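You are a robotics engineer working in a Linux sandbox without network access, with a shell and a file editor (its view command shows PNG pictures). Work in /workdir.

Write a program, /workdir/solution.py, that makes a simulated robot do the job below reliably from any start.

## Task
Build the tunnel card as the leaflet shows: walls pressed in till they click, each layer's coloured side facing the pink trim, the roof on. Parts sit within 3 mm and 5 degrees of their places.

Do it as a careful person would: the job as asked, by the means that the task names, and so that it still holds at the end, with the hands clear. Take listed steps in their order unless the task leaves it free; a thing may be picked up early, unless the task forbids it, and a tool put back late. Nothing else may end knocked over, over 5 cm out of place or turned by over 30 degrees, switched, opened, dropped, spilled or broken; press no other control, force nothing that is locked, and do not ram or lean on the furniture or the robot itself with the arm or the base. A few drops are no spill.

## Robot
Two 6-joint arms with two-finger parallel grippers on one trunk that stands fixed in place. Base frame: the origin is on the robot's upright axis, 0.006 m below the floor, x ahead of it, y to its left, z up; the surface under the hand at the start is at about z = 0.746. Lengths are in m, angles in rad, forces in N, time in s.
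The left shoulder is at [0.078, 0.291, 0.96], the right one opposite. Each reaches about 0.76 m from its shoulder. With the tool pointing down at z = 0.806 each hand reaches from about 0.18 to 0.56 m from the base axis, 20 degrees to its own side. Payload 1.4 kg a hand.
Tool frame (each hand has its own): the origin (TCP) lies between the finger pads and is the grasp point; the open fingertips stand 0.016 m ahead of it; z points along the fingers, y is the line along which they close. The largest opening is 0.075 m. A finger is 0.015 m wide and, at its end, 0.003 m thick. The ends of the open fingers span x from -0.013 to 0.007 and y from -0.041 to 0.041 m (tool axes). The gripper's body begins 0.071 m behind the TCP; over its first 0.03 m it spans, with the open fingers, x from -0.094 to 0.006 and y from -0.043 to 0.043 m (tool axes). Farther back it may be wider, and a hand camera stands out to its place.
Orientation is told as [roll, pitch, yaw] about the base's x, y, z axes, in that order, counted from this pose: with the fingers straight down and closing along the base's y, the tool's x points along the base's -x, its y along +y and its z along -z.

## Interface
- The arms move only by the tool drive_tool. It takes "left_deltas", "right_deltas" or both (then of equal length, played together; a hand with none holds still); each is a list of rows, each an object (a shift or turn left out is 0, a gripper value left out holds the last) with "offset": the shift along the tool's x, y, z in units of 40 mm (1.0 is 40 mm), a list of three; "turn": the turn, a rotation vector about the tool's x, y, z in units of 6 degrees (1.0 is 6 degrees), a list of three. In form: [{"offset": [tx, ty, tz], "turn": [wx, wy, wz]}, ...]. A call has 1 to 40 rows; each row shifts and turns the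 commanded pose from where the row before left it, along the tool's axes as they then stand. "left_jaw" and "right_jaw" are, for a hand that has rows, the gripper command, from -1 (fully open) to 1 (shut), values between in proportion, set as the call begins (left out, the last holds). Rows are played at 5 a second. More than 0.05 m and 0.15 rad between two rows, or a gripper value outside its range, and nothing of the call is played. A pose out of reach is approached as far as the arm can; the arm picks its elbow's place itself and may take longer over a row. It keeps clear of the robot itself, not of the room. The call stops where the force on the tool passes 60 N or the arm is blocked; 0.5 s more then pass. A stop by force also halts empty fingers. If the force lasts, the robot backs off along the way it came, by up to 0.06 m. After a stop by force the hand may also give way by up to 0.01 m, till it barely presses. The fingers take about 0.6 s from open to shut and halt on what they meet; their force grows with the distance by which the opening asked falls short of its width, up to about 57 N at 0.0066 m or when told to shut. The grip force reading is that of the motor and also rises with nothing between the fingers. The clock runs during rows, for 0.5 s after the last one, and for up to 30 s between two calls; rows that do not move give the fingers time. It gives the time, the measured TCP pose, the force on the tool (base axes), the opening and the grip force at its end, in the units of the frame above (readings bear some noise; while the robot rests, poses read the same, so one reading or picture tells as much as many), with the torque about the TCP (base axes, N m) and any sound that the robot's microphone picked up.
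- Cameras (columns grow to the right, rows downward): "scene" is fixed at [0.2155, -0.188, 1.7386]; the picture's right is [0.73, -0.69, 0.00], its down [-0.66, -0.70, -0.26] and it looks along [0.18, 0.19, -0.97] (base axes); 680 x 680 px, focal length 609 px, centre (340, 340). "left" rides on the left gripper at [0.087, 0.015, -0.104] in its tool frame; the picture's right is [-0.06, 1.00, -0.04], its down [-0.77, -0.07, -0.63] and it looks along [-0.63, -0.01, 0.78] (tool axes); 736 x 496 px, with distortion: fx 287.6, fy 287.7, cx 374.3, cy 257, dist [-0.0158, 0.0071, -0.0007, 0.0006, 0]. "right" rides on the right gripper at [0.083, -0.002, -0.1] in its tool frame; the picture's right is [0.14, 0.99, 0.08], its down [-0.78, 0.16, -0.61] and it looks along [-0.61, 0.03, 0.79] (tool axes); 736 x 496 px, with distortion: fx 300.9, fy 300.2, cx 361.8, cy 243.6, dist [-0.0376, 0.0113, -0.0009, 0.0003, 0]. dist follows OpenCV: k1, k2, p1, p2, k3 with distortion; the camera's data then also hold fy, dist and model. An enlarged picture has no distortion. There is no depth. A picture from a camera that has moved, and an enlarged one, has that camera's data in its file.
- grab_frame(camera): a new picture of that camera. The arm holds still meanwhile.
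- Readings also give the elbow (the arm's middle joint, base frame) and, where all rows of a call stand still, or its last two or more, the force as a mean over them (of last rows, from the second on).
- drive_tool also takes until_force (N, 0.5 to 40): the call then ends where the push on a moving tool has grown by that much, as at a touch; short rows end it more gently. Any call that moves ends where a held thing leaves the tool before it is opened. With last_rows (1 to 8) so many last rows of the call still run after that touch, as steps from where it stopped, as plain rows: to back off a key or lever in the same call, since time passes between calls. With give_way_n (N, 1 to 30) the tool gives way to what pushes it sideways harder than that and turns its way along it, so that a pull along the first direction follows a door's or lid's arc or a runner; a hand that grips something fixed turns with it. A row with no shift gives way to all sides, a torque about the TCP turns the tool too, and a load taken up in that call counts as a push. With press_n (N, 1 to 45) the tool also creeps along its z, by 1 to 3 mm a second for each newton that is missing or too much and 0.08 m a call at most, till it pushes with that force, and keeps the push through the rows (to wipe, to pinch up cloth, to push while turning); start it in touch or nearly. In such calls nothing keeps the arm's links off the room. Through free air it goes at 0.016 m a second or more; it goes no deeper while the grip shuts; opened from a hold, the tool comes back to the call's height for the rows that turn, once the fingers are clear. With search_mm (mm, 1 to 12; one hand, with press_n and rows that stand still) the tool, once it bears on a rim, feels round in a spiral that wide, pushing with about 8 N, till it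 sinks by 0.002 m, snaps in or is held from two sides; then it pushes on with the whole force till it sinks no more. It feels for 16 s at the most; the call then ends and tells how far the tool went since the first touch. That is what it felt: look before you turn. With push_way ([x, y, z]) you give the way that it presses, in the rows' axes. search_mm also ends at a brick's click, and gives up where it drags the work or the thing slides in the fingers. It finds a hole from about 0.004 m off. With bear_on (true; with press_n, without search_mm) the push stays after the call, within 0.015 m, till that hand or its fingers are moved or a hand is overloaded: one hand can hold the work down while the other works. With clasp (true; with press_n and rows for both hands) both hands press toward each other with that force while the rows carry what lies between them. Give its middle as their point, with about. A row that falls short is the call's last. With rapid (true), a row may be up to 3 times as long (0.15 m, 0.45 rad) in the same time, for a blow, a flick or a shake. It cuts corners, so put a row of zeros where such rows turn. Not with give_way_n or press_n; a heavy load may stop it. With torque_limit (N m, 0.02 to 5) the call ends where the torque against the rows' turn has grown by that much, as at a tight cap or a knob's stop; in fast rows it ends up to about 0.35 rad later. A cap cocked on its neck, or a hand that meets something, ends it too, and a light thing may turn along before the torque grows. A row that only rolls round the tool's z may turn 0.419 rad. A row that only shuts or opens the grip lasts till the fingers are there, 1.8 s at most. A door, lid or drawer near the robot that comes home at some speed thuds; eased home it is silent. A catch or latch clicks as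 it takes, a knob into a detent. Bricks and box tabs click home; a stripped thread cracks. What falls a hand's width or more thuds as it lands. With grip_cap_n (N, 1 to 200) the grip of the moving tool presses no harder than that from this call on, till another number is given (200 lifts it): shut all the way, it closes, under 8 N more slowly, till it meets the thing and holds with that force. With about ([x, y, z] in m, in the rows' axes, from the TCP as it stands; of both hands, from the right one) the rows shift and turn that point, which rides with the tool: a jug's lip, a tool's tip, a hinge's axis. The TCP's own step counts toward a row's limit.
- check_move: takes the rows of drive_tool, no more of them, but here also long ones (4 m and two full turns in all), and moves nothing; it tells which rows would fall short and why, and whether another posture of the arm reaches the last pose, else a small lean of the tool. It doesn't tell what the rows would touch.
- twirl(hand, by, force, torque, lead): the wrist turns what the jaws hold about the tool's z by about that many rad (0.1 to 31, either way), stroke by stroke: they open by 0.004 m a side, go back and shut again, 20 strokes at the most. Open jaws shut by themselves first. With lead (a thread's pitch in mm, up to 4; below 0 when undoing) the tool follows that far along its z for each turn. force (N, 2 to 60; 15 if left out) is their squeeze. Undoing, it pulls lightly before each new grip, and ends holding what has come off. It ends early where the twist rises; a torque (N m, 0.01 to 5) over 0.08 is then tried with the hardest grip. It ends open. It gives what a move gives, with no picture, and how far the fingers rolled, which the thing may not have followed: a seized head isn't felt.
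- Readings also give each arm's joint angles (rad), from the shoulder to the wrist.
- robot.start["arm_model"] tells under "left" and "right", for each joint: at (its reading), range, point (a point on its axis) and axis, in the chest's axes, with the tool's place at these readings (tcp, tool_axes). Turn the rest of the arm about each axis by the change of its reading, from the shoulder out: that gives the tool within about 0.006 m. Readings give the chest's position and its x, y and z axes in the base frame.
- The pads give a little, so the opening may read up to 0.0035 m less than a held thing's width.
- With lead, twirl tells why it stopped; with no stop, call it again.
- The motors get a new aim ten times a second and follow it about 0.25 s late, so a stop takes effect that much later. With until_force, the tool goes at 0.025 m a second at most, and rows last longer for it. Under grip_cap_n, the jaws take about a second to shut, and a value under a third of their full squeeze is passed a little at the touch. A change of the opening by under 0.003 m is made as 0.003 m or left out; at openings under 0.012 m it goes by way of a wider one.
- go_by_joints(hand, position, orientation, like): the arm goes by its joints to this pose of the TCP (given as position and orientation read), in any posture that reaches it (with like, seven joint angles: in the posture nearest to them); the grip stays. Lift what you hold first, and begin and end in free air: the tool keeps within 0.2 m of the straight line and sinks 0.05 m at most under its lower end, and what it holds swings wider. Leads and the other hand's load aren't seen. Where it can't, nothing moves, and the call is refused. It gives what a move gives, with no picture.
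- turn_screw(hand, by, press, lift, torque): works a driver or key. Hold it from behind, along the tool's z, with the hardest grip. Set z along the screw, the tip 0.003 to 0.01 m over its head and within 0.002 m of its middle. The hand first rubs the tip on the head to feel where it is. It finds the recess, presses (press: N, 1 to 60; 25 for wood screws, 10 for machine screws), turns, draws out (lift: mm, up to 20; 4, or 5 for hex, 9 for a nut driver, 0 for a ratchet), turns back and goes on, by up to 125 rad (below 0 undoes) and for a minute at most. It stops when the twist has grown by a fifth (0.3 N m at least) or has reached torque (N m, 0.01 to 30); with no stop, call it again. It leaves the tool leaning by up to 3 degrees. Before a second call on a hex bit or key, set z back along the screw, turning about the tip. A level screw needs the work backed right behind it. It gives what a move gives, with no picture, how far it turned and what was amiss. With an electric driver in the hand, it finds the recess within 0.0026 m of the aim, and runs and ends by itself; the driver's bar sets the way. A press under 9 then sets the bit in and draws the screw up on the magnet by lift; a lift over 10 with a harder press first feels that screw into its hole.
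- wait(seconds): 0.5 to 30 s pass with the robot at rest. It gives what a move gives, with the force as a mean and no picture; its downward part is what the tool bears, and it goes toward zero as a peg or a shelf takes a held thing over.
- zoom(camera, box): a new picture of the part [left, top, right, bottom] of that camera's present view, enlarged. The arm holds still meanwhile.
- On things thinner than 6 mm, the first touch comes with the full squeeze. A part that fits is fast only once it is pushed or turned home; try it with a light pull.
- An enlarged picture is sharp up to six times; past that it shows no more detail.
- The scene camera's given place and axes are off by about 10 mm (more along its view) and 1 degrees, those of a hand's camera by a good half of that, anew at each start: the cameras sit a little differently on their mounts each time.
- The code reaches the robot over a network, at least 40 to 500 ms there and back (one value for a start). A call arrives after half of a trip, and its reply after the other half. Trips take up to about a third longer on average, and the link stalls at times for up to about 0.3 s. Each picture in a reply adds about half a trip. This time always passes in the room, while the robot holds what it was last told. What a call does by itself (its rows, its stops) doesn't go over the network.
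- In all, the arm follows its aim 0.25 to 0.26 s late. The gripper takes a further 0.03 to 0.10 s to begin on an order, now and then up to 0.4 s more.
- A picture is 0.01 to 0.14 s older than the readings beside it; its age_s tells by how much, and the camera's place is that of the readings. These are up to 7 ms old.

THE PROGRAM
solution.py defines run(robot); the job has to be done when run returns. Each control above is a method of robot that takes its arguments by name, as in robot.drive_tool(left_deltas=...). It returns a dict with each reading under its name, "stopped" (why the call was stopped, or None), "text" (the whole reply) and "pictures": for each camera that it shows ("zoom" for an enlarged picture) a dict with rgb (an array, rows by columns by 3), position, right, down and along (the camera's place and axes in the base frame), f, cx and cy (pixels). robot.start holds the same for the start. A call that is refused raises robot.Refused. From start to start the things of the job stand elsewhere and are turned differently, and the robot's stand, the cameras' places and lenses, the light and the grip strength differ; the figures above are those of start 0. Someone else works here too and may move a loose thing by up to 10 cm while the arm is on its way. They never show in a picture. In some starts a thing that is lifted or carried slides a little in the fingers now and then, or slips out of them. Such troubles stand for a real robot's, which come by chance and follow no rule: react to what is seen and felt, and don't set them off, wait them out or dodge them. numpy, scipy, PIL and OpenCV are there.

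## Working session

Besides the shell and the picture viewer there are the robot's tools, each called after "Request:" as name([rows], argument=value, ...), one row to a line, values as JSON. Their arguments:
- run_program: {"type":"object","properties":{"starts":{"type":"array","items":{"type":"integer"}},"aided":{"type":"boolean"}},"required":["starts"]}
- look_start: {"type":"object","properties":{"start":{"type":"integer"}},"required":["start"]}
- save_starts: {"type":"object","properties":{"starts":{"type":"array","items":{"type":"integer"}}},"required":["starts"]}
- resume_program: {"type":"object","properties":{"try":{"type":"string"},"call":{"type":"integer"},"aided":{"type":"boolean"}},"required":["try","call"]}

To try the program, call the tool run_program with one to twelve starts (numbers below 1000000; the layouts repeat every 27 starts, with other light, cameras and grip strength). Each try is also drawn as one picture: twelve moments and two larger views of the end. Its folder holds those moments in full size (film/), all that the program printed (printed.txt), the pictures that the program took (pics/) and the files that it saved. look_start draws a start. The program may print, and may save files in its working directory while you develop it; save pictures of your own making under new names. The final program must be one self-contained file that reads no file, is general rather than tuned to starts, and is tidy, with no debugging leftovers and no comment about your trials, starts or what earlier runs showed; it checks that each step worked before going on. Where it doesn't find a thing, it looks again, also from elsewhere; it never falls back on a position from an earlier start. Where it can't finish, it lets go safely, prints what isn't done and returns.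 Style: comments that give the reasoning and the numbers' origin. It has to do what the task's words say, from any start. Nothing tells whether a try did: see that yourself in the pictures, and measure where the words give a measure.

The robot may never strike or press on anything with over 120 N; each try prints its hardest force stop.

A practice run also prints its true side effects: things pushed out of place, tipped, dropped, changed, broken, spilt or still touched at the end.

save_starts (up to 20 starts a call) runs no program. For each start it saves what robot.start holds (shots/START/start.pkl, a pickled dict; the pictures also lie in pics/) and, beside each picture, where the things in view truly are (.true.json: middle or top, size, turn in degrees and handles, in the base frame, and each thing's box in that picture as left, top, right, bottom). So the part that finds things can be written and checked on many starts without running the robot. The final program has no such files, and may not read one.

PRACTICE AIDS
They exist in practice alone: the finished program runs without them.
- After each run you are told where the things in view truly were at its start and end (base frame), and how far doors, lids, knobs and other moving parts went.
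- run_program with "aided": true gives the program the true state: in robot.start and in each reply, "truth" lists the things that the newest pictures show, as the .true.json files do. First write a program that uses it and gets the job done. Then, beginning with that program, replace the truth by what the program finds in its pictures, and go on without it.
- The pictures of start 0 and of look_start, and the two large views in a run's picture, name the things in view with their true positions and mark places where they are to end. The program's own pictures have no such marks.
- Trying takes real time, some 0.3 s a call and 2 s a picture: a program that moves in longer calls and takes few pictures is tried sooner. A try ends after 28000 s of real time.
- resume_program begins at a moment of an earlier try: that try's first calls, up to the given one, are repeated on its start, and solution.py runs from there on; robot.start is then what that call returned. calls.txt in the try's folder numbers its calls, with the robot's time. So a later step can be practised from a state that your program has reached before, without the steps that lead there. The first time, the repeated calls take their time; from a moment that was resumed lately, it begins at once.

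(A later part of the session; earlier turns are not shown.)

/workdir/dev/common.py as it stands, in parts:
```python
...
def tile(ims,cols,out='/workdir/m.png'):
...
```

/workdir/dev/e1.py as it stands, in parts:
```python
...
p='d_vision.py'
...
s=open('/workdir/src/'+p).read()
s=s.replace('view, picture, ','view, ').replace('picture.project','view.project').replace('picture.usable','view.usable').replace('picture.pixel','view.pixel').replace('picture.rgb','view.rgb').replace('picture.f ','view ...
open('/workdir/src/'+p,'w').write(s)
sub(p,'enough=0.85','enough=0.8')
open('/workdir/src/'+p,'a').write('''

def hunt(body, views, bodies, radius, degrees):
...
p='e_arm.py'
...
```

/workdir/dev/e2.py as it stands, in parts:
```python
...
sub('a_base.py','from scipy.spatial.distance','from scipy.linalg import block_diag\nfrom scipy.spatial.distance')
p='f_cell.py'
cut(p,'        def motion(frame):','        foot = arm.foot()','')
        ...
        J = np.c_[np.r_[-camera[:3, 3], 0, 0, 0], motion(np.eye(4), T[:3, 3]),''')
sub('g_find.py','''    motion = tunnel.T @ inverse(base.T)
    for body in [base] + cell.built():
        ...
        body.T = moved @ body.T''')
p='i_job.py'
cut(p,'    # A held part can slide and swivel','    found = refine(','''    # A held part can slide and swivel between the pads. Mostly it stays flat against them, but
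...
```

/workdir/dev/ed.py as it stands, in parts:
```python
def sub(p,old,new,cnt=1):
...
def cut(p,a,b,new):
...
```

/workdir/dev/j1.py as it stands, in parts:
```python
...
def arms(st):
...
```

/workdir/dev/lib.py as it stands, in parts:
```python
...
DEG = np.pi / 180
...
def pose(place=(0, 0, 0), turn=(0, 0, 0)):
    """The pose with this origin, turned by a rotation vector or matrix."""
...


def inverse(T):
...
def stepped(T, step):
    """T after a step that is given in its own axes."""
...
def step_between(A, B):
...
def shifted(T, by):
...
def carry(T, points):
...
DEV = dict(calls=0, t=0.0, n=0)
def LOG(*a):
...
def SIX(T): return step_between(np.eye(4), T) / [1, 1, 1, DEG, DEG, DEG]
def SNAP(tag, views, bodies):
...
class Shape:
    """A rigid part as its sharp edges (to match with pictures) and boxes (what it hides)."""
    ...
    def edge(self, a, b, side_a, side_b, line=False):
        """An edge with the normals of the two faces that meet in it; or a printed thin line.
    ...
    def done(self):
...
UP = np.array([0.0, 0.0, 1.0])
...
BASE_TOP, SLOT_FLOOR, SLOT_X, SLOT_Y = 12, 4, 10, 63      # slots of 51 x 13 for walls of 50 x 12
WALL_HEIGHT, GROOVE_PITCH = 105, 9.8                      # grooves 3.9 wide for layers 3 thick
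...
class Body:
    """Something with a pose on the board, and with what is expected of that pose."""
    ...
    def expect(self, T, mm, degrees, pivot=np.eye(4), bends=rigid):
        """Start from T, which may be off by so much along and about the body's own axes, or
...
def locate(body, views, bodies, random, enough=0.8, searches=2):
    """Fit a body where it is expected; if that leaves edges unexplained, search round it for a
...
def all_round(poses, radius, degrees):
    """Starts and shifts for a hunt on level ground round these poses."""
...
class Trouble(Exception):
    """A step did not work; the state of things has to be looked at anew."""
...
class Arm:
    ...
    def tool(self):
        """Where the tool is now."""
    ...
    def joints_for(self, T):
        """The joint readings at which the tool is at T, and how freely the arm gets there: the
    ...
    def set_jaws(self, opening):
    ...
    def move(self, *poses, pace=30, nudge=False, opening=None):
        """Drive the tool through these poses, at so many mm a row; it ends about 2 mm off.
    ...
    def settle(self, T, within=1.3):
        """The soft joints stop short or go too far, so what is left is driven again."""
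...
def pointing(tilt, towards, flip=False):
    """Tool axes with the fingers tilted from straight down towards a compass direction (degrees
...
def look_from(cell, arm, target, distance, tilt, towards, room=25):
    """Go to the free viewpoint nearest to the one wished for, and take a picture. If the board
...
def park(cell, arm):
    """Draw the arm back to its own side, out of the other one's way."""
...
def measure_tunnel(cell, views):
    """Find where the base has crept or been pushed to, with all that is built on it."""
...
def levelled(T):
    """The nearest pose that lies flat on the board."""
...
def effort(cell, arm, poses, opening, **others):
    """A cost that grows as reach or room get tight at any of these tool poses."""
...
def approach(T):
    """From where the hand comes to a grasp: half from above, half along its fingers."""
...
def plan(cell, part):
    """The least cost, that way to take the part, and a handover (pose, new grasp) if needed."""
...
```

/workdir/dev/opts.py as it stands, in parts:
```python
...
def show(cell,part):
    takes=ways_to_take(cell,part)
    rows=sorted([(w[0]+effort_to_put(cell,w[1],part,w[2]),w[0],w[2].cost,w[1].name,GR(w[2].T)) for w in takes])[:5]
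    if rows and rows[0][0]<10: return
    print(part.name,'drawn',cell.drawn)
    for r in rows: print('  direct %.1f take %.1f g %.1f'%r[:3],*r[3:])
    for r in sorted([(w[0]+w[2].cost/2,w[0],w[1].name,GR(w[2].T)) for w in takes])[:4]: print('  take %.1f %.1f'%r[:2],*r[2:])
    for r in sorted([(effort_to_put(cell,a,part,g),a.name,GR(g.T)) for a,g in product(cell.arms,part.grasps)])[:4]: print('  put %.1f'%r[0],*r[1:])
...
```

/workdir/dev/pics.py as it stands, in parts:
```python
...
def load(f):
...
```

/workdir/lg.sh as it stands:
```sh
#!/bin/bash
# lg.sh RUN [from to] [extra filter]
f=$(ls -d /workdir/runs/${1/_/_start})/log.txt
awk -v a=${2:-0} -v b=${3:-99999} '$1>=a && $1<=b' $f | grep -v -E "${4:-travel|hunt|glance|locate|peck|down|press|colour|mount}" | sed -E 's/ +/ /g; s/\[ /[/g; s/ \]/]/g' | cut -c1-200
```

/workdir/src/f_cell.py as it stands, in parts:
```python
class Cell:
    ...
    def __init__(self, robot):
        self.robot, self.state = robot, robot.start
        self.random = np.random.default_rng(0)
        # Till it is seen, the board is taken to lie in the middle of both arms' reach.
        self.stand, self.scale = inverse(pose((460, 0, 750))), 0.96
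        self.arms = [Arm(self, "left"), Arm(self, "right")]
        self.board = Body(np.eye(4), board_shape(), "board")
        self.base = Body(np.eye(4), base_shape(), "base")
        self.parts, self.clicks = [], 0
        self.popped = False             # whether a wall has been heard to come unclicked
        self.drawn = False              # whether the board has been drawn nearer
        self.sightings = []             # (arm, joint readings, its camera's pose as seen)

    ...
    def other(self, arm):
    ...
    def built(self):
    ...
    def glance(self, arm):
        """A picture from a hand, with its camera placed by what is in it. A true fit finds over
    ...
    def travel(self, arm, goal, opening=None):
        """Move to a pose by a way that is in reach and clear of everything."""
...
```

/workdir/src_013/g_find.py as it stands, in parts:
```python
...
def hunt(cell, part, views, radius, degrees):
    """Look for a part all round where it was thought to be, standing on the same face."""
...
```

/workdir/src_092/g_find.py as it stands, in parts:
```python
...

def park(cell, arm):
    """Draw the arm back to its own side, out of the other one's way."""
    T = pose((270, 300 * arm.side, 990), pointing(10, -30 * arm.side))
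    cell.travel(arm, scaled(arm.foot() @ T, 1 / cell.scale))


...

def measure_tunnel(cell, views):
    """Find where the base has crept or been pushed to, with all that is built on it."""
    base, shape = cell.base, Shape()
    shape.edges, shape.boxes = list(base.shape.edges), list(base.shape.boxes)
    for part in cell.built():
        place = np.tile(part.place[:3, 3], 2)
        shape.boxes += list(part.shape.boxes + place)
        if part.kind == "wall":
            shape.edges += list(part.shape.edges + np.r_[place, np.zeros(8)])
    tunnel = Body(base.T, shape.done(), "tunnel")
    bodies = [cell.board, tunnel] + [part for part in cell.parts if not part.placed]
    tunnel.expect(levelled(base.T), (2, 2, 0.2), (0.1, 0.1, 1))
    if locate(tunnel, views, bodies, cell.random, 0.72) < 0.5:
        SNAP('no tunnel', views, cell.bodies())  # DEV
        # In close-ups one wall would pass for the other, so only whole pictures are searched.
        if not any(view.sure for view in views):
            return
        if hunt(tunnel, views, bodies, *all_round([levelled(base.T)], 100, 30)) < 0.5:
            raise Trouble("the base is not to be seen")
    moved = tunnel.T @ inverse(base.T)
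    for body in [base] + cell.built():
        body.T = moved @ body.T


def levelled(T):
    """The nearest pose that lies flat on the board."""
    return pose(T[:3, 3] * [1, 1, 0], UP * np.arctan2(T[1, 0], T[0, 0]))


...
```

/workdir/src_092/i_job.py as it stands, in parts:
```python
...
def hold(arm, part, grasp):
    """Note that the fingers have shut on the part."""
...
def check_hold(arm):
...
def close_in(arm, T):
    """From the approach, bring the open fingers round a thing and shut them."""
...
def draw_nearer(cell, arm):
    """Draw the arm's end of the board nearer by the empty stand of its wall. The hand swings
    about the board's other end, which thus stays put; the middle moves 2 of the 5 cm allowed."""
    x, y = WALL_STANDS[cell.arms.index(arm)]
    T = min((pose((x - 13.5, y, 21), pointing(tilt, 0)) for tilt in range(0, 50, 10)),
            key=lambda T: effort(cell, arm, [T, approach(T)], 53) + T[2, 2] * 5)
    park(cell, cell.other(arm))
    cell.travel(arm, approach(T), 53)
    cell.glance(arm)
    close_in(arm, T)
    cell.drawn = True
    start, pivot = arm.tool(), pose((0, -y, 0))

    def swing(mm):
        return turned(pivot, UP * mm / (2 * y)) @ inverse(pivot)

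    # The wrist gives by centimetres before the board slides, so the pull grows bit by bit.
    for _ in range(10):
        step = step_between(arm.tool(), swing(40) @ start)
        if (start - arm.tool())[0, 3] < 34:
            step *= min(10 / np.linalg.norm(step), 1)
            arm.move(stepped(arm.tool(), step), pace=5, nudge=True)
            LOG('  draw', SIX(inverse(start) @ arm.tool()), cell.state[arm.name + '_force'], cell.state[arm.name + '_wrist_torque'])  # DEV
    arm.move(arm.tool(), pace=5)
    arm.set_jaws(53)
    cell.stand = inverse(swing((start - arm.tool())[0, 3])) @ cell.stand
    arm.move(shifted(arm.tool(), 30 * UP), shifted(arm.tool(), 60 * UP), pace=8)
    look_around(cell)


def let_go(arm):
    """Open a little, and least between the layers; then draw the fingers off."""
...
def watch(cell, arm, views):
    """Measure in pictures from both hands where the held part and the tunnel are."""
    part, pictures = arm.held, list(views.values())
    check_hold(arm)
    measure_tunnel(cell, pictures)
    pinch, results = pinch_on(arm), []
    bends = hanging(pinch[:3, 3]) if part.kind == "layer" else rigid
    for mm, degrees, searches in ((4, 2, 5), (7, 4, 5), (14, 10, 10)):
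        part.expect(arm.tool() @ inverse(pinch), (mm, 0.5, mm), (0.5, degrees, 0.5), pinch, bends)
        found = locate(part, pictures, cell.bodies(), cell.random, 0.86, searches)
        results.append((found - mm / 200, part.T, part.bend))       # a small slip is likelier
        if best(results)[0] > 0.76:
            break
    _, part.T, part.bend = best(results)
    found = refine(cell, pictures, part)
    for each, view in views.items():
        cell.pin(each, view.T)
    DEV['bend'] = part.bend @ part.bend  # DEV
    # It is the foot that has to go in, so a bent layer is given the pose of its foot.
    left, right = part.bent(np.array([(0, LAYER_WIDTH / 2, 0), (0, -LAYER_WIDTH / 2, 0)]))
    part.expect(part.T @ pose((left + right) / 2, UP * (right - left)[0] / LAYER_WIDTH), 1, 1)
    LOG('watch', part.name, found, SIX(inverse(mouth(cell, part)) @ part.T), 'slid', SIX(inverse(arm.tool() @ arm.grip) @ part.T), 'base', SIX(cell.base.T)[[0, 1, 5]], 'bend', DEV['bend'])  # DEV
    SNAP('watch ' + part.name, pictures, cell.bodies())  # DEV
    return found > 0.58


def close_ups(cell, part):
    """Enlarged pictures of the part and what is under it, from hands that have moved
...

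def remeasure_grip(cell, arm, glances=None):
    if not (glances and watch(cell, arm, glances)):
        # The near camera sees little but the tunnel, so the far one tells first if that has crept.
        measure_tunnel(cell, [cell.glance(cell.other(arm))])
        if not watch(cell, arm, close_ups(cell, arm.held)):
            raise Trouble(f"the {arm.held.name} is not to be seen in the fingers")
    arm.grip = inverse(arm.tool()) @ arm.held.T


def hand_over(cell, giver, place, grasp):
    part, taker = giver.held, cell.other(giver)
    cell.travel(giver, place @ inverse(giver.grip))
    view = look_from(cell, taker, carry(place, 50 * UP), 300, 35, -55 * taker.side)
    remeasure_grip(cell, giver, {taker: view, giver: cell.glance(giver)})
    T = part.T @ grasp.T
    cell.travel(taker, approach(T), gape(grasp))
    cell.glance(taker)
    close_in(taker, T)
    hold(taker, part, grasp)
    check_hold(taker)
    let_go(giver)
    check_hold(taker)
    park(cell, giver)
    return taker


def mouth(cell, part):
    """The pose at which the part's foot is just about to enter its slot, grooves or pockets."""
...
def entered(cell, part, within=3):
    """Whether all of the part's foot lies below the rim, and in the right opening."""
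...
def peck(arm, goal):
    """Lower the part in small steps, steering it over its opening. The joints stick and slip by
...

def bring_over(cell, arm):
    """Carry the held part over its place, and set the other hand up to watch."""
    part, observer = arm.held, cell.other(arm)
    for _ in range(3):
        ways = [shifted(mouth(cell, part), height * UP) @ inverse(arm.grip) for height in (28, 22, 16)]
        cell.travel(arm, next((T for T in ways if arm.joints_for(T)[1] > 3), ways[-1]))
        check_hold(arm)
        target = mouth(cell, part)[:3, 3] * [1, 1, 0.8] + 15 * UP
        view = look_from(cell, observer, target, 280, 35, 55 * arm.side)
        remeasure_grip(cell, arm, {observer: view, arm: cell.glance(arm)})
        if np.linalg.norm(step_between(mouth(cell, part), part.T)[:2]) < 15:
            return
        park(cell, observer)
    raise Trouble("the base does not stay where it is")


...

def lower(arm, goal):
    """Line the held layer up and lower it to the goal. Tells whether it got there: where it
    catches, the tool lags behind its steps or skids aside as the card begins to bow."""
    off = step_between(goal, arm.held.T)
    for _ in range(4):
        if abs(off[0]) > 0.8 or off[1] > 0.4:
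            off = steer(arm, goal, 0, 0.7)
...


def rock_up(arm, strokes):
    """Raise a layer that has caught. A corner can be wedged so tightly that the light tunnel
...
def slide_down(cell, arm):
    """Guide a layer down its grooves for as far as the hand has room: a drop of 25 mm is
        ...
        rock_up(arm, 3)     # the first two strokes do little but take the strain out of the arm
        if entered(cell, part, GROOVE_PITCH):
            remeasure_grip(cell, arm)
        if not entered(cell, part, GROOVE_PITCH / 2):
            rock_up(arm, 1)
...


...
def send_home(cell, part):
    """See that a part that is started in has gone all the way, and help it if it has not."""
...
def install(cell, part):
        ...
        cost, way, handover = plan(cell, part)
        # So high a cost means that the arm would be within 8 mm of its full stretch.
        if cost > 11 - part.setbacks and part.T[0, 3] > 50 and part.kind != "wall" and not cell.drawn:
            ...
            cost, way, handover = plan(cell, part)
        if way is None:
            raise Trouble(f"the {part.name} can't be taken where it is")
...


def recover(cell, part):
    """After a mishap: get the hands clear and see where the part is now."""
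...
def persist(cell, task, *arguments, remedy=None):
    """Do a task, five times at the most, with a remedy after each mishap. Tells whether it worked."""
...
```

View /workdir/runs/094_start178/film.png

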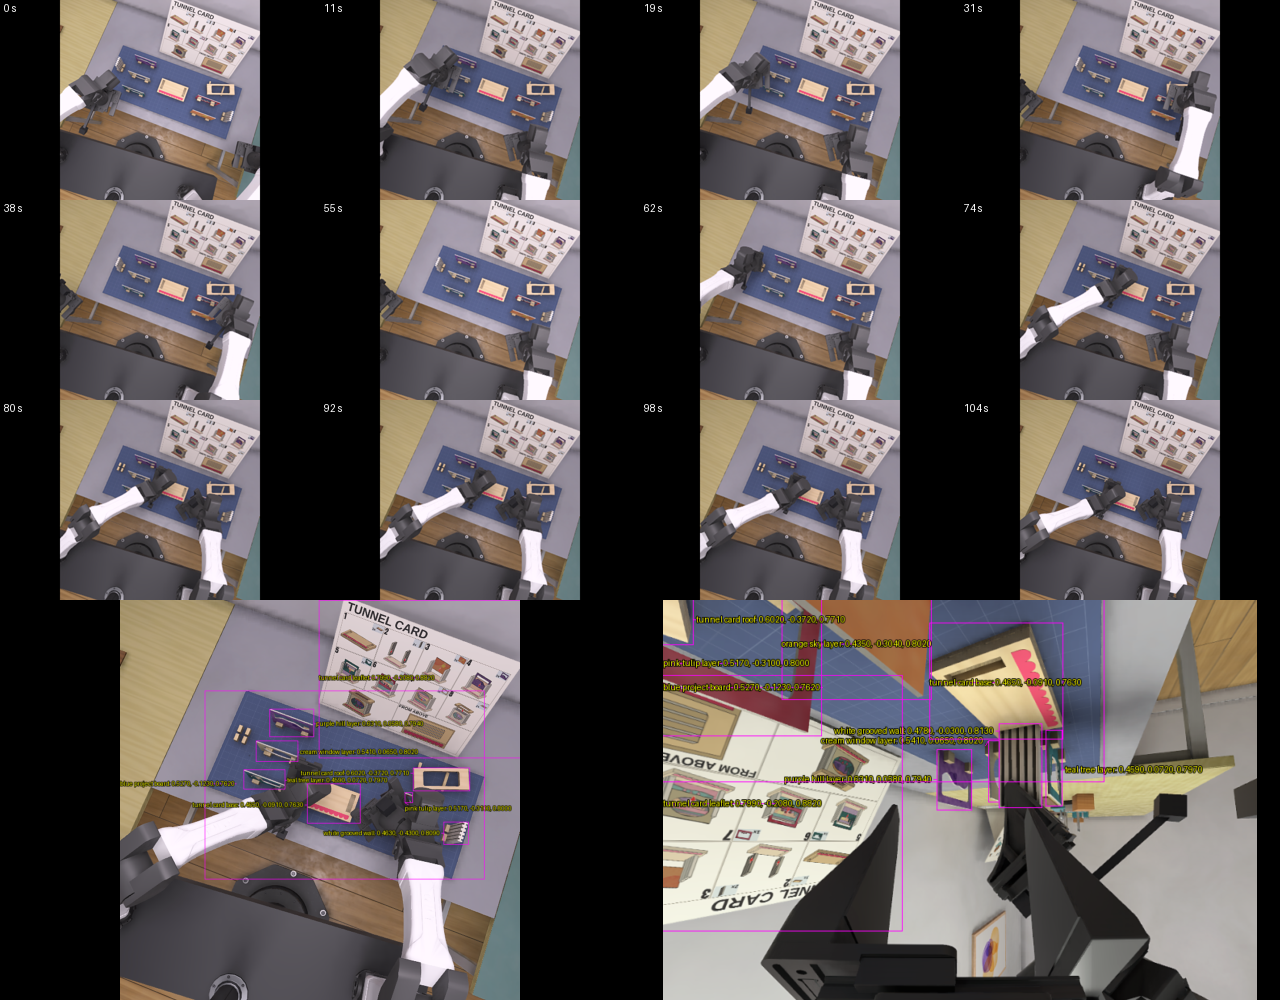

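```bash
cd /workdir
cd dev; cat > e.py <<'E'
from ed import *
sub('f_cell.py','''self.drawn = False              # whether the board has been drawn nearer''','''self.draws = 0                  # how often the board has been drawn nearer''')
sub('i_job.py','''    about the board's other end, which thus stays put; the middle moves 2 of the 5 cm allowed."""''','''    about the board's other end, which thus stays put; the board's middle moves under 2 cm."""''')
sub('i_job.py','cell.drawn = True','cell.draws += 1')
sub('i_job.py','swing(40) @ start','swing(38) @ start')
sub('i_job.py','[0, 3] < 34:','[0, 3] < 31:')
cut('i_job.py','        # So high a cost means','        if way is None','''        # So high a cost means that the arm would be within a centimetre of its full stretch.
        # Two draws keep the board within the 5 cm by which it may be out of place.
        while cost > 10 + 2 * cell.draws - part.setbacks and cell.draws < 2 and part.T[0, 3] > 50 \\
                and part.kind != "wall":
            draw_nearer(cell, cell.arms[int(part.T[1, 3] < 0)])
            cost, way, handover = plan(cell, part)
''')
cut('i_job.py','def bring_over','def lower','''def over_mouth(cell, arm, *heights):
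    """The tool's poses that hold the part so high over its opening, as far as they are in reach."""
    poses = [shifted(mouth(cell, arm.held), height * UP) @ inverse(arm.grip) for height in heights]
    return [T for T in poses if arm.joints_for(T)[1] > 3]


def slide_tunnel(cell, arm):
    """Slide a tunnel that has crept out of the other arm's reach back to the middle of the board,
    and a little further that arm's way. It is gripped by the front and back of a wall."""
    wall = cell.parts[cell.arms.index(arm)]
    T = min((wall.T @ pose((0, 0, 92), pointing(tilt, -90 * arm.side)) for tilt in range(0, 60, 10)),
            key=lambda T: effort(cell, arm, [T, approach(T)], 70))
    cell.travel(arm, approach(T), 70)
    measure_tunnel(cell, [cell.glance(arm)])
    close_in(arm, T)
    slide = pose((-10, 0, 0), -2 * DEG * arm.side * UP) @ inverse(levelled(cell.base.T))
    goal = slide @ arm.tool()
    arm.move(goal, pace=4, nudge=True)
    arm.settle(goal)
    for body in [cell.base] + cell.built():
        body.T = slide @ body.T
    arm.set_jaws(70)
    arm.move(shifted(goal, 12 * UP), approach(goal), pace=8)


def bring_over(cell, arm):
    """Carry the held part over its place, and set the other hand up to watch."""
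    part, observer = arm.held, cell.other(arm)
    for _ in range(3):
        if not over_mouth(cell, arm, 16) and part.kind != "wall":
            slide_tunnel(cell, observer)
        poses = over_mouth(cell, arm, 28, 22, 16, 12)
        if not poses:
            break
        cell.travel(arm, poses[0])
        check_hold(arm)
        target = mouth(cell, part)[:3, 3] * [1, 1, 0.8] + 15 * UP
        view = look_from(cell, observer, target, 280, 35, 55 * arm.side)
        remeasure_grip(cell, arm, {observer: view, arm: cell.glance(arm)})
        if np.linalg.norm(step_between(mouth(cell, part), part.T)[:2]) < 15:
            return
        park(cell, observer)
    raise Trouble(f"the {part.name} can't be brought over its place")


def thread(cell, arm):
    """Start the held part in. After a miss it is lifted off again: rubbing it about on the rim
    would only drag the loose base along. So would a stretched arm that falls short of its aim."""
    part = arm.held
    for attempt in range(12):
        for T in over_mouth(cell, arm, 7):
            arm.move(T, pace=5, nudge=True)
            remeasure_grip(cell, arm)
        if not over_mouth(cell, arm, 7):
            raise Trouble(f"the base has crept out of the {arm.name} arm's reach")
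        # If the pictures mislead by a few tenths, aiming a little beside the mark makes up for it.
        scatter = cell.random.normal(size=6) * min(attempt, 6) * [0.08, 0.08, 0, 0, 0, 0.001]
        peck(arm, stepped(mouth(cell, part), scatter))
        if entered(cell, part) and watch(cell, arm, close_ups(cell, part)) and entered(cell, part):
            LOG('IN', part.name, attempt)  # DEV
            return
        arm.move(shifted(arm.tool(), 8 * UP), pace=5, nudge=True)
    raise Trouble(f"the {part.name} did not go in")


''')
E
python3 e.py; sed -i 's/cell.drawn/cell.draws/' opts.py; cat > x7.py <<'E'
def trial(cell):
    part = [p for p in cell.parts if 'purple' in p.name][0]; cell.draws = 2
    try: thread(cell, part.arm)
    except Trouble as t: print(t); recover(cell, part)
    print(persist(cell, install, part, remedy=recover))
E
python3 resume.py 093_124 252 x7.py
```

```text
(no output)
```

Request:
resume_program(try="runs/093_start124", call=252, aided=true)

```text
start 124: the program ran to its end; ended at 552 s after 64 calls; force stops 0; side effects: tunnel hill is still touched; picture: runs/095_start124/film.png
truly, at the start (base frame, m): orange sky layer middle [0.435, -0.304, 0.802], turned -95.0 degrees; purple hill layer middle [0.631, 0.058, 0.794], turned -95.0 degrees; teal tree layer middle [0.459, 0.072, 0.797], turned -95.0 degrees; pink tulip layer middle [0.517, -0.31, 0.8], turned -95.0 degrees; cream window layer middle [0.541, 0.065, 0.802], turned -95.0 degrees; tunnel card roof middle [0.602, -0.372, 0.771], turned 105.0 degrees; white grooved wall middle [0.572, 0.187, 0.809], turned 85.0 degrees; white grooved wall middle [0.463, -0.43, 0.809], turned 85.0 degrees; beech feed block middle [0.492, 0.633, 0.776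], turned -114.0 degrees
truly, at the end (base frame, m): orange sky layer middle [0.532, -0.126, 0.813], turned -91.0 degrees; purple hill layer middle [0.516, -0.119, 0.942], turned -86.0 degrees; teal tree layer middle [0.426, 0.069, 0.797], turned -92.0 degrees; pink tulip layer middle [0.507, -0.31, 0.8], turned -92.0 degrees; cream window layer middle [0.51, 0.066, 0.802], turned -92.0 degrees; tunnel card roof middle [0.595, -0.367, 0.771], turned 108.0 degrees; white grooved wall middle [0.513, -0.063, 0.813], turned 89.0 degrees; white grooved wall middle [0.511, -0.187, 0.813], turned 89.0 degrees; tunnel card base middle [0.504, -0.125, 0.763], turned -91.0 degrees; blue project board middle [0.507, -0.122, 0.762], turned -92.0 degrees; tunnel card leaflet middle [0.799, -0.208, 0.882], turned -96.0 degrees
the base has crept out of the left arm's reach
Setback: the right hand does not get to its grasp.
Setback: the right hand does not get to its grasp.
Setback: the base has crept out of the left arm's reach.
Setback: the right hand does not get to its grasp.
Setback: the right hand does not get to its grasp.
False
```

```bash
cd /workdir; ./lg.sh 095_124 0 999 'hunt|locate' | cut -c1-170; cd dev; python3 tr.py 095_124 250 320 base purple; python3 - <<'E'
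import pickle
f=open('/workdir/runs/095_start124/calls.pkl','rb')
while True:
    try: c=pickle.load(f)
    except EOFError: break
    if c[1]=='drive_tool' and 'right_deltas' in c[2] and c[0]<275: print(c[0],[c[3][k] for k in ('right_position','right_force','right_wrist_torque','right_opening')])
E
```

```text
255 456s travel right 24 0 [-242.24 -188.43 236.25]
256 458s travel right 24 0 [-7.36 -61.35 155.95]
257 460s TEXT ['right hand out of reach, approached as far as the arm can: row 6 (row 6: the arm would meet the other arm; short by 0.006 m and 0.017 rad)'] None
258 460s glance right 0.88 [0.99 0.1 1.13 0.04 -0.04 0.04] 0.999
259 462s TEXT ['right hand out of reach, approached as far as the arm can: row 1 (row 1: the arm would meet the other arm; short by 0.006 m and 0.017 rad)'] None
260 463s TEXT ['right hand out of reach, approached as far as the arm can: row 1 (row 1: the arm would meet the other arm; short by 0.028 m and 0.087 rad)'] None
261 464s TEXT ['right hand out of reach, approached as far as the arm can: row 1 (row 1: the arm would meet the other arm; short by 0.029 m and 0.087 rad)'] None
262 465s TEXT ['right hand out of reach, approached as far as the arm can: row 1 (row 1: the arm would meet the other arm; short by 0.03 m and 0.087 rad)'] None
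263 466s TEXT ['right hand out of reach, approached as far as the arm can: row 1 (row 1: the arm would meet the other arm; short by 0.028 m and 0.087 rad)'] None
264 467s TEXT ['right hand out of reach, approached as far as the arm can: row 1 (row 1: the arm would meet the other arm; short by 0.007 m and 0.035 rad)'] None
264 467s TROUBLE the right hand does not get to its grasp
265 469s TEXT ['left hand out of reach, approached as far as the arm can: row 4 (row 4: the arm would meet the other arm; short by 0.006 m and 0.035 rad)'] None
266 471s TEXT ['left hand out of reach, approached as far as the arm can: row 4 (row 4: the arm would meet the other arm; short by 0.005 m and 0.017 rad)'] None
267 472s TEXT ['left hand out of reach, approached as far as the arm can: row 4 (row 4: the arm would meet the other arm; short by 0.005 m and 0.035 rad)'] None
267 472s travel right 24 0 [-242.97 -189.33 236.88]
268 475s travel right 24 0 [-8.07 -59.59 155.99]
269 477s TEXT ['right hand out of reach, approached as far as the arm can: row 6 (row 6: the arm would meet the other arm; short by 0.004 m and 0.017 rad)'] None
270 477s glance right 0.868 [0.44 -0.24 0.36 0.04 -0.07 0.05] 0.999
271 481s TEXT ['right hand out of reach, approached as far as the arm can: row 1 (row 1: the arm would meet the other arm; short by 0.007 m and 0.017 rad)'] None
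272 482s TEXT ['right hand out of reach, approached as far as the arm can: row 1 (row 1: the arm would meet the other arm; short by 0.029 m and 0.07 rad)'] None
273 483s TEXT ['right hand out of reach, approached as far as the arm can: row 1 (row 1: the arm would meet the other arm; short by 0.027 m and 0.07 rad)'] None
274 484s TEXT ['right hand out of reach, approached as far as the arm can: row 1 (row 1: the arm would meet the other arm; short by 0.029 m and 0.07 rad)'] None
275 485s TEXT ['right hand out of reach, approached as far as the arm can: row 1 (row 1: the arm would meet the other arm; short by 0.029 m and 0.07 rad)'] None
276 486s TEXT ['right hand out of reach, approached as far as the arm can: row 1 (row 1: the arm would meet the other arm; short by 0.007 m and 0.017 rad)'] None
276 486s TROUBLE the right hand does not get to its grasp
277 488s TEXT ['left hand out of reach, approached as far as the arm can: row 4 (row 4: the arm would meet the other arm; short by 0.006 m and 0.035 rad)'] None
278 490s TEXT ['left hand out of reach, approached as far as the arm can: row 4 (row 4: the arm would meet the other arm; short by 0.004 m and 0.035 rad)'] None
279 491s TEXT ['left hand out of reach, approached as far as the arm can: row 4 (row 4: the arm would meet the other arm; short by 0.004 m and 0.017 rad)'] None
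279 491s travel right 24 0 [-243.17 -189.59 237.01]
280 493s travel right 24 0 [-20.28 -106.51 145.38]
282 496s glance right 0.926 [-1.04 -0.19 -0.9 -0.15 0.37 0.06] 0.998
285 502s closed 48.5 [-0.12 0.09 0.11 -0.11 -0.1 0.29]
288 511s travel left 12 3 [15.41 -35.31 216.8]
289 515s travel right 12 3 [-65.03 -90.67 227.72]
291 518s glance right 0.906 [-0.09 -0.11 -0.99 0.05 -0.24 -0.01] 0.998
292 518s glance left 0.782 [0.51 0.14 0.39 -0.23 0.27 0.19] 0.999
292 518s watch purple layer 0.853 [4.72 2.58 18.66 -0.37 -0.73 1.7] slid [4.4 -3.69 2.04 -0.18 -0.11 0.16] base [-4.94 -3.35 0.88] bend 1.898
292 518s TROUBLE the base has crept out of the left arm's reach
295 526s travel right 24 0 [-243.14 -189.99 237.08]
296 528s travel right 24 0 [5.81 -66.36 156.02]
297 530s TEXT ['right hand out of reach, approached as far as the arm can: row 6 (row 6: the arm would meet the other arm; short by 0.013 m and 0.052 rad)'] None
298 530s glance right 0.891 [0.88 -0.03 1.34 0.09 -0. 0.04] 0.999
299 532s TEXT ['right hand out of reach, approached as far as the arm can: row 1 (row 1: the arm would meet the other arm; short by 0.007 m and 0.035 rad)'] None
300 533s TEXT ['right hand out of reach, approached as far as the arm can: row 1 (row 1: the arm would meet the other arm; short by 0.025 m and 0.07 rad)'] None
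301 534s TEXT ['right hand out of reach, approached as far as the arm can: row 1 (row 1: the arm would meet the other arm; short by 0.026 m and 0.07 rad)'] None
302 535s TEXT ['right hand out of reach, approached as far as the arm can: row 1 (row 1: the arm would meet the other arm; short by 0.024 m and 0.07 rad)'] None
303 536s TEXT ['right hand out of reach, approached as far as the arm can: row 1 (row 1: the arm would meet the other arm; short by 0.025 m and 0.07 rad)'] None
304 537s TEXT ['right hand out of reach, approached as far as the arm can: row 1 (row 1: the arm would meet the other arm; short by 0.007 m and 0.035 rad)'] None
304 537s TROUBLE the right hand does not get to its grasp
305 538s TEXT ['left hand out of reach, approached as far as the arm can: row 4 (row 4: the arm would meet the other arm; short by 0.004 m and 0.017 rad)'] None
306 540s TEXT ['left hand out of reach, approached as far as the arm can: row 1 (row 1: the arm would meet the other arm; short by 0.003 m and 0.0 rad)'] None
307 541s TEXT ['left hand out of reach, approached as far as the arm can: row 4 (row 4: the arm would meet the other arm; short by 0.006 m and 0.035 rad)'] None
307 541s travel right 24 0 [-243.34 -190.31 237.19]
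308 543s travel right 24 0 [5.73 -66.26 156.]
309 546s TEXT ['right hand out of reach, approached as far as the arm can: row 6 (row 6: the arm would meet the other arm; short by 0.011 m and 0.035 rad)'] None
310 546s glance right 0.905 [0.19 0.07 0.18 -0. -0.05 0.05] 0.999
311 547s TEXT ['right hand out of reach, approached as far as the arm can: row 1 (row 1: the arm would meet the other arm; short by 0.007 m and 0.035 rad)'] None
312 548s TEXT ['right hand out of reach, approached as far as the arm can: row 1 (row 1: the arm would meet the other arm; short by 0.024 m and 0.07 rad)'] None
313 549s TEXT ['right hand out of reach, approached as far as the arm can: row 1 (row 1: the arm would meet the other arm; short by 0.024 m and 0.07 rad)'] None
314 550s TEXT ['right hand out of reach, approached as far as the arm can: row 1 (row 1: the arm would meet the other arm; short by 0.025 m and 0.07 rad)'] None
315 551s TEXT ['right hand out of reach, approached as far as the arm can: row 1 (row 1: the arm would meet the other arm; short by 0.026 m and 0.07 rad)'] None
316 552s TEXT ['right hand out of reach, approached as far as the arm can: row 1 (row 1: the arm would meet the other arm; short by 0.008 m and 0.035 rad)'] None
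316 552s TROUBLE the right hand does not get to its grasp
253 drive base [496, -131, 774] y-100 t8 z[757, 790] | purple [512, -120, 914] y-95 t1 z[858, 969]
254 drive base [495, -133, 776] y-102 t10 z[757, 795] | purple [510, -118, 918] y-95 t1 z[862, 974]
255 drive base [494, -132, 776] y-102 t9 z[757, 794] | purple [509, -118, 918] y-95 t0 z[862, 974]
256 drive base [494, -133, 776] y-102 t10 z[757, 795] | purple [510, -118, 918] y-95 t0 z[862, 974]
257 drive base [494, -133, 776] y-102 t10 z[757, 795] | purple [510, -118, 919] y-95 t1 z[863, 974]
265 drive base [494, -141, 782] y-103 t14 z[757, 807] | purple [511, -117, 927] y-95 t1 z[872, 983]
266 drive base [494, -145, 785] y-104 t17 z[757, 813] | purple [511, -116, 932] y-94 t1 z[877, 988]
267 drive base [493, -149, 788] y-106 t19 z[757, 818] | purple [510, -117, 935] y-95 t1 z[880, 991]
268 drive base [495, -143, 763] y-103 t0 z[757, 769] | purple [511, -117, 931] y-95 t1 z[876, 987]
271 drive base [495, -143, 763] y-103 t0 z[757, 769] | purple [511, -117, 931] y-94 t1 z[876, 987]
274 drive base [495, -143, 763] y-103 t0 z[757, 769] | purple [511, -117, 931] y-94 t2 z[876, 987]
277 drive base [495, -143, 763] y-103 t0 z[757, 769] | purple [511, -118, 945] y-95 t3 z[889, 1000]
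278 drive base [495, -143, 763] y-103 t0 z[757, 769] | purple [509, -116, 948] y-94 t3 z[893, 1004]
279 drive base [495, -143, 763] y-103 t0 z[757, 769] | purple [508, -116, 951] y-94 t3 z[895, 1006]
280 drive base [495, -143, 763] y-103 t0 z[757, 769] | purple [508, -116, 952] y-94 t3 z[897, 1008]
281 drive base [495, -143, 763] y-103 t0 z[757, 769] | purple [508, -116, 953] y-94 t3 z[897, 1008]
286 drive base [504, -125, 763] y-91 t0 z[757, 770] | purple [512, -112, 952] y-93 t5 z[897, 1008]
287 drive base [504, -125, 763] y-91 t0 z[757, 769] | purple [507, -111, 950] y-93 t1 z[894, 1005]
288 drive base [504, -125, 763] y-91 t0 z[757, 769] | purple [505, -113, 950] y-93 t1 z[895, 1006]
289 drive base [504, -125, 763] y-91 t0 z[757, 769] | purple [521, -126, 922] y-88 t1 z[866, 977]
290 drive base [504, -125, 763] y-91 t0 z[757, 769] | purple [521, -126, 921] y-88 t2 z[866, 977]
293 drive base [504, -125, 763] y-91 t0 z[757, 769] | purple [518, -123, 919] y-87 t2 z[863, 976]
294 drive base [504, -125, 763] y-91 t0 z[757, 769] | purple [517, -122, 931] y-87 t3 z[875, 986]
295 drive base [504, -125, 763] y-91 t0 z[757, 769] | purple [517, -120, 936] y-87 t4 z[881, 992]
296 drive base [504, -125, 763] y-91 t0 z[757, 769] | purple [517, -121, 936] y-87 t5 z[881, 992]
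297 drive base [504, -125, 763] y-91 t0 z[757, 769] | purple [517, -120, 936] y-87 t5 z[881, 992]
298 grab_ base [504, -125, 763] y-91 t0 z[757, 769] | purple [517, -121, 936] y-87 t5 z[881, 991]
301 drive base [504, -125, 763] y-91 t0 z[757, 769] | purple [517, -121, 936] y-87 t6 z[881, 991]
305 drive base [504, -125, 763] y-91 t0 z[757, 769] | purple [515, -118, 939] y-86 t5 z[883, 994]
307 drive base [504, -125, 763] y-91 t0 z[757, 769] | purple [515, -119, 941] y-87 t6 z[886, 996]
308 drive base [504, -125, 763] y-91 t0 z[757, 769] | purple [516, -119, 942] y-86 t6 z[887, 997]
312 drive base [504, -125, 763] y-91 t0 z[757, 769] | purple [516, -119, 942] y-86 t7 z[887, 997]
256 [[0.2665, -0.2997, 0.9879], [-2.6, 0.1, -1.6], [0.04, -0.05, 0.07], 0.075]
257 [[0.4011, -0.2319, 0.9399], [-5.9, -1.9, -0.9], [0.03, -0.04, 0.0], 0.0699]
259 [[0.4024, -0.2316, 0.9394], [-7.5, -2.3, -1.7], [0.06, -0.07, -0.01], 0.0699]
260 [[0.4026, -0.2313, 0.9396], [-5.2, -1.2, -1.4], [0.02, -0.04, -0.02], 0.0699]
261 [[0.4026, -0.2313, 0.9396], [-4.4, -1.7, -0.6], [0.05, -0.02, -0.06], 0.0699]
262 [[0.4026, -0.2313, 0.9396], [-5.3, -1.5, -1.1], [0.07, -0.02, -0.01], 0.0699]
263 [[0.4026, -0.2313, 0.9396], [-4.1, -2.0, -0.6], [0.03, -0.03, -0.03], 0.0699]
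264 [[0.4026, -0.2313, 0.9396], [-5.4, -1.7, -1.8], [0.03, -0.02, -0.03], 0.0699]
268 [[0.2638, -0.3054, 0.99], [1.7, 1.1, 1.9], [-0.03, -0.04, 0.03], 0.0699]
269 [[0.3997, -0.2314, 0.943], [-7.5, -1.3, -1.3], [0.1, 0.01, -0.05], 0.0699]
271 [[0.4008, -0.2306, 0.9427], [-5.5, -1.8, -1.3], [0.03, -0.02, -0.01], 0.0699]
272 [[0.4009, -0.2309, 0.9422], [-3.0, -1.4, -1.0], [0.03, 0.0, -0.02], 0.0699]
273 [[0.4009, -0.2309, 0.9422], [-3.4, -0.6, -1.2], [0.04, 0.03, -0.03], 0.0699]
274 [[0.4009, -0.2309, 0.9422], [-3.6, -1.8, -0.2], [0.03, 0.01, -0.04], 0.0699]
```

View /workdir/runs/095_start124/film.png

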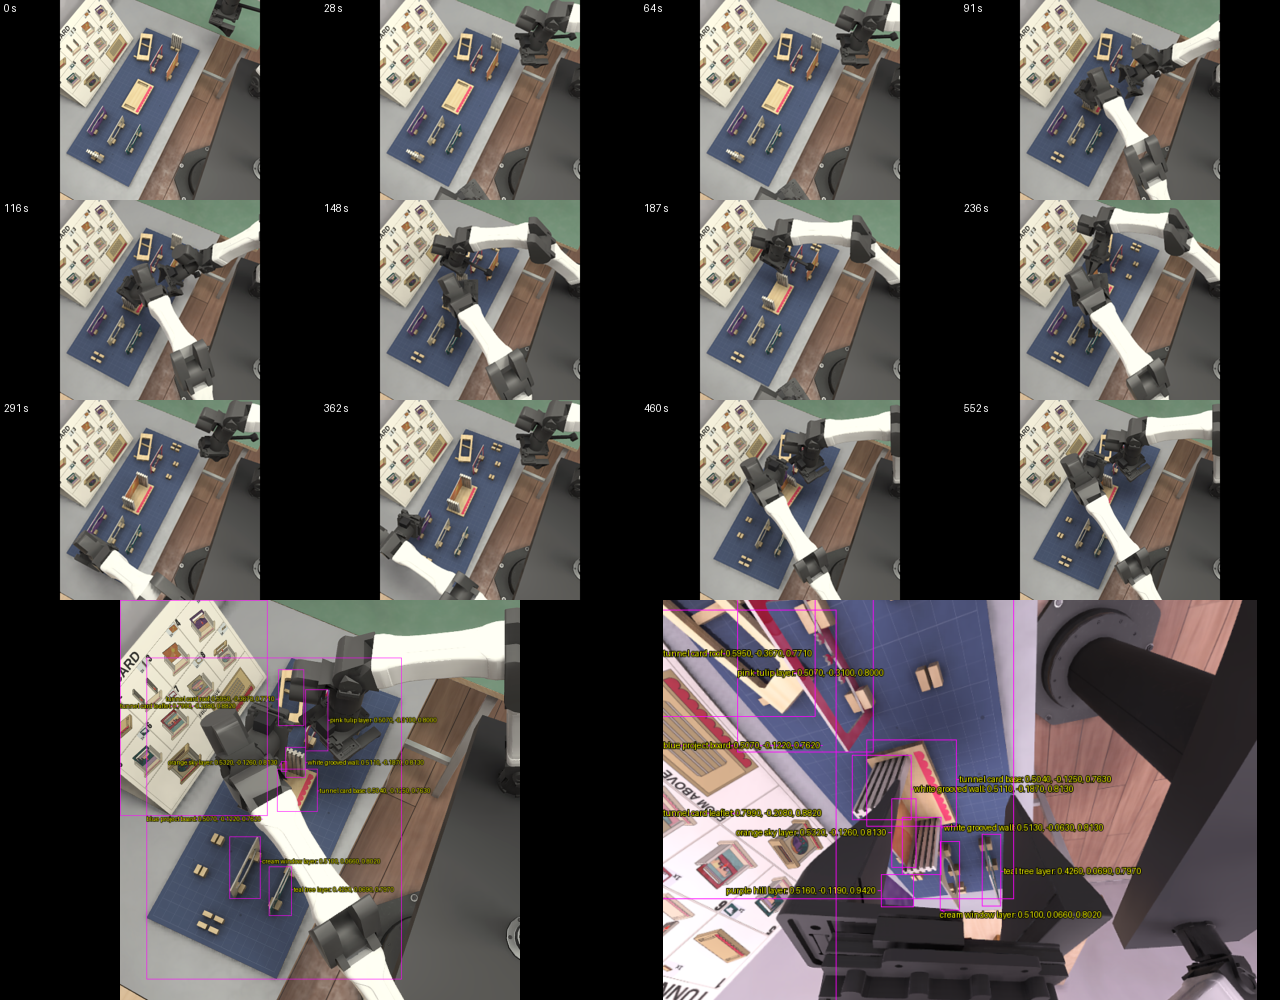

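```bash
cd /workdir/dev; cat > hooks.py <<'E'
import sys,pickle,glob,re
for r in sys.argv[1:]:
  for run in sorted(glob.glob('/workdir/runs/%s_start*'%r)):
    f=open(run+'/calls.pkl','rb'); tilt={}
    while True:
        try: c=pickle.load(f)
        except EOFError: break
        t=c[3].get('truth',[]); t=t['things'] if isinstance(t,dict) else t
        for x in t:
            if 'card base' in x['name']: tilt[c[0]]=x['tilt']
    out=[]
    for l in open(run+'/log.txt'):
        m=re.match(r'(\d+) \d+s CAUGHT (\w+) .* (\d+):\S+$',l)
        if m:
            n=int(m[1]); out.append('%s%s@%d:%s'%(m[2][:2],m[3],n,''.join('%x'%min(tilt[k],15) if k in tilt else '.' for k in range(n,n+8))))
    print(run[-12:],'max',max(tilt.values(),default=-1),*out)
E
python3 hooks.py 081 092 093
```

```text
081_start144 max 0
081_start145 max 6 pu89@195:00023444
081_start146 max 1
081_start147 max 0 te86@273:00000000
081_start148 max 6 pu87@216:00146666 te87@317:01000000 te83@361:01100000
081_start149 max 4 pu73@229:00133332 pu67@243:00011110 pu74@252:00144444 te49@365:00100000 te58@375:00000000
081_start150 max 0
081_start151 max 0 pu84@236:00000000
081_start152 max 6 pu88@197:00000000 pu88@238:00025555
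081_start153 max 0 pu89@265:00000000
081_start154 max 0
081_start155 max 0
092_start127 max 0 te89@257:00000000
092_start128 max 0 te90@283:00000000
092_start160 max 1 or75@156:00000000 pu89@264:00000000
092_start169 max 0
092_start170 max 0
092_start171 max 1 pu89@196:00000000 pi67@358:00000000
092_start172 max 7 pu81@223:00000000 pu89@235:20014555 pu88@277:10014444 pu88@328:00000000
092_start174 max 0
092_start176 max 0 pu57@231:00000000
092_start178 max 0
092_start180 max 1 pi64@380:00000000
092_start189 max 0 pu91@231:00000000
093_start124 max 8 pu88@232:00000001 pu89@244:00347655
093_start151 max 8 pu77@243:00000000 pu89@252:00236666 pu81@370:00000000 pu91@379:00000000 pu58@698:00000000 pu85@729:02355660
093_start178 max 0 pu86@245:00000000
/093_start97 max 0 pu91@269:00000000 pu88@309:00000000
```

```bash
cd /workdir
cd dev; cat > e.py <<'E'
from ed import *
cut('g_find.py','def measure_tunnel','def levelled','''def tipped(tunnel):
    """The poses of a tunnel that hangs by the top of a wall and rests on the base's far edge."""
    T = tunnel.T
    for side, degrees in product((-1, 1), range(2, 18, 2)):
        top = T @ pose((SLOT_X, SLOT_Y * side, SLOT_FLOOR + WALL_HEIGHT))
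        P = top @ pose(turn=(side * degrees * DEG, 0, 0)) @ inverse(top) @ T
        yield shifted(P, -carry(P, tunnel.shape.hull)[:, 2].min() * UP)


def measure_tunnel(cell, views):
    """Find where the base has crept or been pushed to, with all that is built on it. If it has
    come up with a held layer instead, this gives how far."""
    base, shape = cell.base, Shape()
    shape.edges, shape.boxes = list(base.shape.edges), list(base.shape.boxes)
    for part in cell.built():
        place = np.tile(part.place[:3, 3], 2)
        shape.boxes += list(part.shape.boxes + place)
        if part.kind == "wall":
            shape.edges += list(part.shape.edges + np.r_[place, np.zeros(8)])
    tunnel = Body(levelled(base.T), shape.done(), "tunnel")
    bodies = [cell.board, tunnel] + [part for part in cell.parts if not part.placed]
    hanging_poses = list(tipped(tunnel))
    tunnel.expect(tunnel.T, (2, 2, 0.2), (0.1, 0.1, 1))
    found, level = locate(tunnel, views, bodies, cell.random, 0.72), tunnel.T
    # In close-ups one wall would pass for the other, so only whole pictures are searched.
    whole = any(view.sure for view in views)
    if whole and found < 0.75 and any(arm.held and arm.held.kind == "layer" for arm in cell.arms):
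        marks = np.arange(-12, 13, 1.5)
        better = hunt(tunnel, views, bodies, hanging_poses, list(product(marks, marks, [0]))) - found
        LOG('TIPPED?', found, better, SIX(tunnel.T))  # DEV
        if better > 0.12 and tunnel.T[2, 3] > 0.7:
            return 2 * tunnel.T[2, 3]
        tunnel.T = level
    if found < 0.5:
        SNAP('no tunnel', views, cell.bodies())  # DEV
        if not whole:
            return 0
        if hunt(tunnel, views, bodies, *all_round([levelled(base.T)], 100, 30)) < 0.5:
            raise Trouble("the base is not to be seen")
    moved = tunnel.T @ inverse(base.T)
    for body in [base] + cell.built():
        body.T = moved @ body.T
    return 0


''')
sub('i_job.py','''    measure_tunnel(cell, pictures)
    pinch,''','''    if measure_tunnel(cell, pictures):
        return False
    pinch,''')
cut('i_job.py','def remeasure_grip','def hand_over','''def check_tunnel(cell, arm):
    """The near camera sees little but the tunnel, so the far one has to tell if that has crept.
    If it hangs on the layer, it is put down again, or any move aside would carry it off."""
    for _ in range(5):
        lift = measure_tunnel(cell, [cell.glance(cell.other(arm))])
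        if not lift:
            return
        arm.move(shifted(arm.tool(), -lift * UP), pace=3, nudge=True)


def remeasure_grip(cell, arm, glances=None):
    if not (glances and watch(cell, arm, glances)):
        check_tunnel(cell, arm)
        if not watch(cell, arm, close_ups(cell, arm.held)):
            raise Trouble(f"the {arm.held.name} is not to be seen in the fingers")
    arm.grip = inverse(arm.tool()) @ arm.held.T


''')
sub('i_job.py','''        if entered(cell, part, GROOVE_PITCH):
            remeasure_grip(cell, arm)
''','''        remeasure_grip(cell, arm)
''')
sub('i_job.py','''            slide_tunnel(cell, observer)
''','''            park(cell, arm)
            slide_tunnel(cell, observer)
            park(cell, observer)
''')
sub('i_job.py','pose((-10, 0, 0), -2 * DEG * arm.side * UP)','pose((-20, 0, 0), -3 * DEG * arm.side * UP)')
E
python3 e.py; grep -n "def slide_down" -A26 ../src/i_job.py; cat > x7.py <<'E'
def trial(cell):
    part = [p for p in cell.parts if 'purple' in p.name][0]; cell.draws = 2; arm = part.arm
    hold(arm, part, part.grasp)
    remeasure_grip(cell, arm)
    if not entered(cell, part, GROOVE_PITCH / 2):
        print('out'); rock_up(arm, 1); thread(cell, arm)
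    slide_down(cell, arm); let_go(arm); send_home(cell, part); print('ok')
E
sed -n 243,252p ../runs/093_start124/calls.txt; python3 resume.py 093_124 247 x7.py
```

```text
313:def slide_down(cell, arm):
314-    """Guide a layer down its grooves for as far as the hand has room: a drop of 25 mm is
315-    enough to bow it and knock a wall loose. The layers' left edges are the rougher ones, so they
316-    are run down the right wall. Where one catches all the same, it is raised and lined up anew."""
317-    part = arm.held
318-    height = next((h for h in range(3, 50, 2) if 7 > effort(
319-        cell, arm, [shifted(cell.seat(part), h * UP) @ inverse(arm.grip)], 3, ignore=[part])), 52)
320-    for attempt in range(8):
321-        hold(arm, part, part.grasp)
322-        goal = cell.seat(part) @ pose((0, -0.6, height))
323-        if lower(arm, goal):
324-            LOG('SLID', part.name, attempt, height, *DEV['trace'])  # DEV
325-            return
326-        LOG('CAUGHT', part.name, attempt, cell.state[arm.name + '_force'], *DEV['trace'])  # DEV
327-        rock_up(arm, 3)     # the first two strokes do little but take the strain out of the arm
328-        remeasure_grip(cell, arm)
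329-        if not entered(cell, part, GROOVE_PITCH / 2):
330-            rock_up(arm, 1)
331-            thread(cell, arm)
332-
333-
334-def press(cell, arm, part, T):
335-    """With the tool stopped at T, push ever harder: a wall till it clicks (push fits take 38 N at
336-    most), a layer lightly. If the fingers slide or the part gives way, that is the end of it."""
337-    force, clicks, strayed = 0, cell.clicks, 0
338-    while cell.clicks == clicks and force < (45 if part.kind == "wall" else 6) and strayed < 12:
339-        force += 3
243 437.1 s drive_tool
244 438.3 s drive_tool
245 440.3 s drive_tool
246 442.3 s drive_tool
247 444.4 s drive_tool
248 446.4 s drive_tool
249 447.6 s drive_tool
250 447.9 s grab_frame
251 448.9 s zoom
252 449.4 s zoom
```

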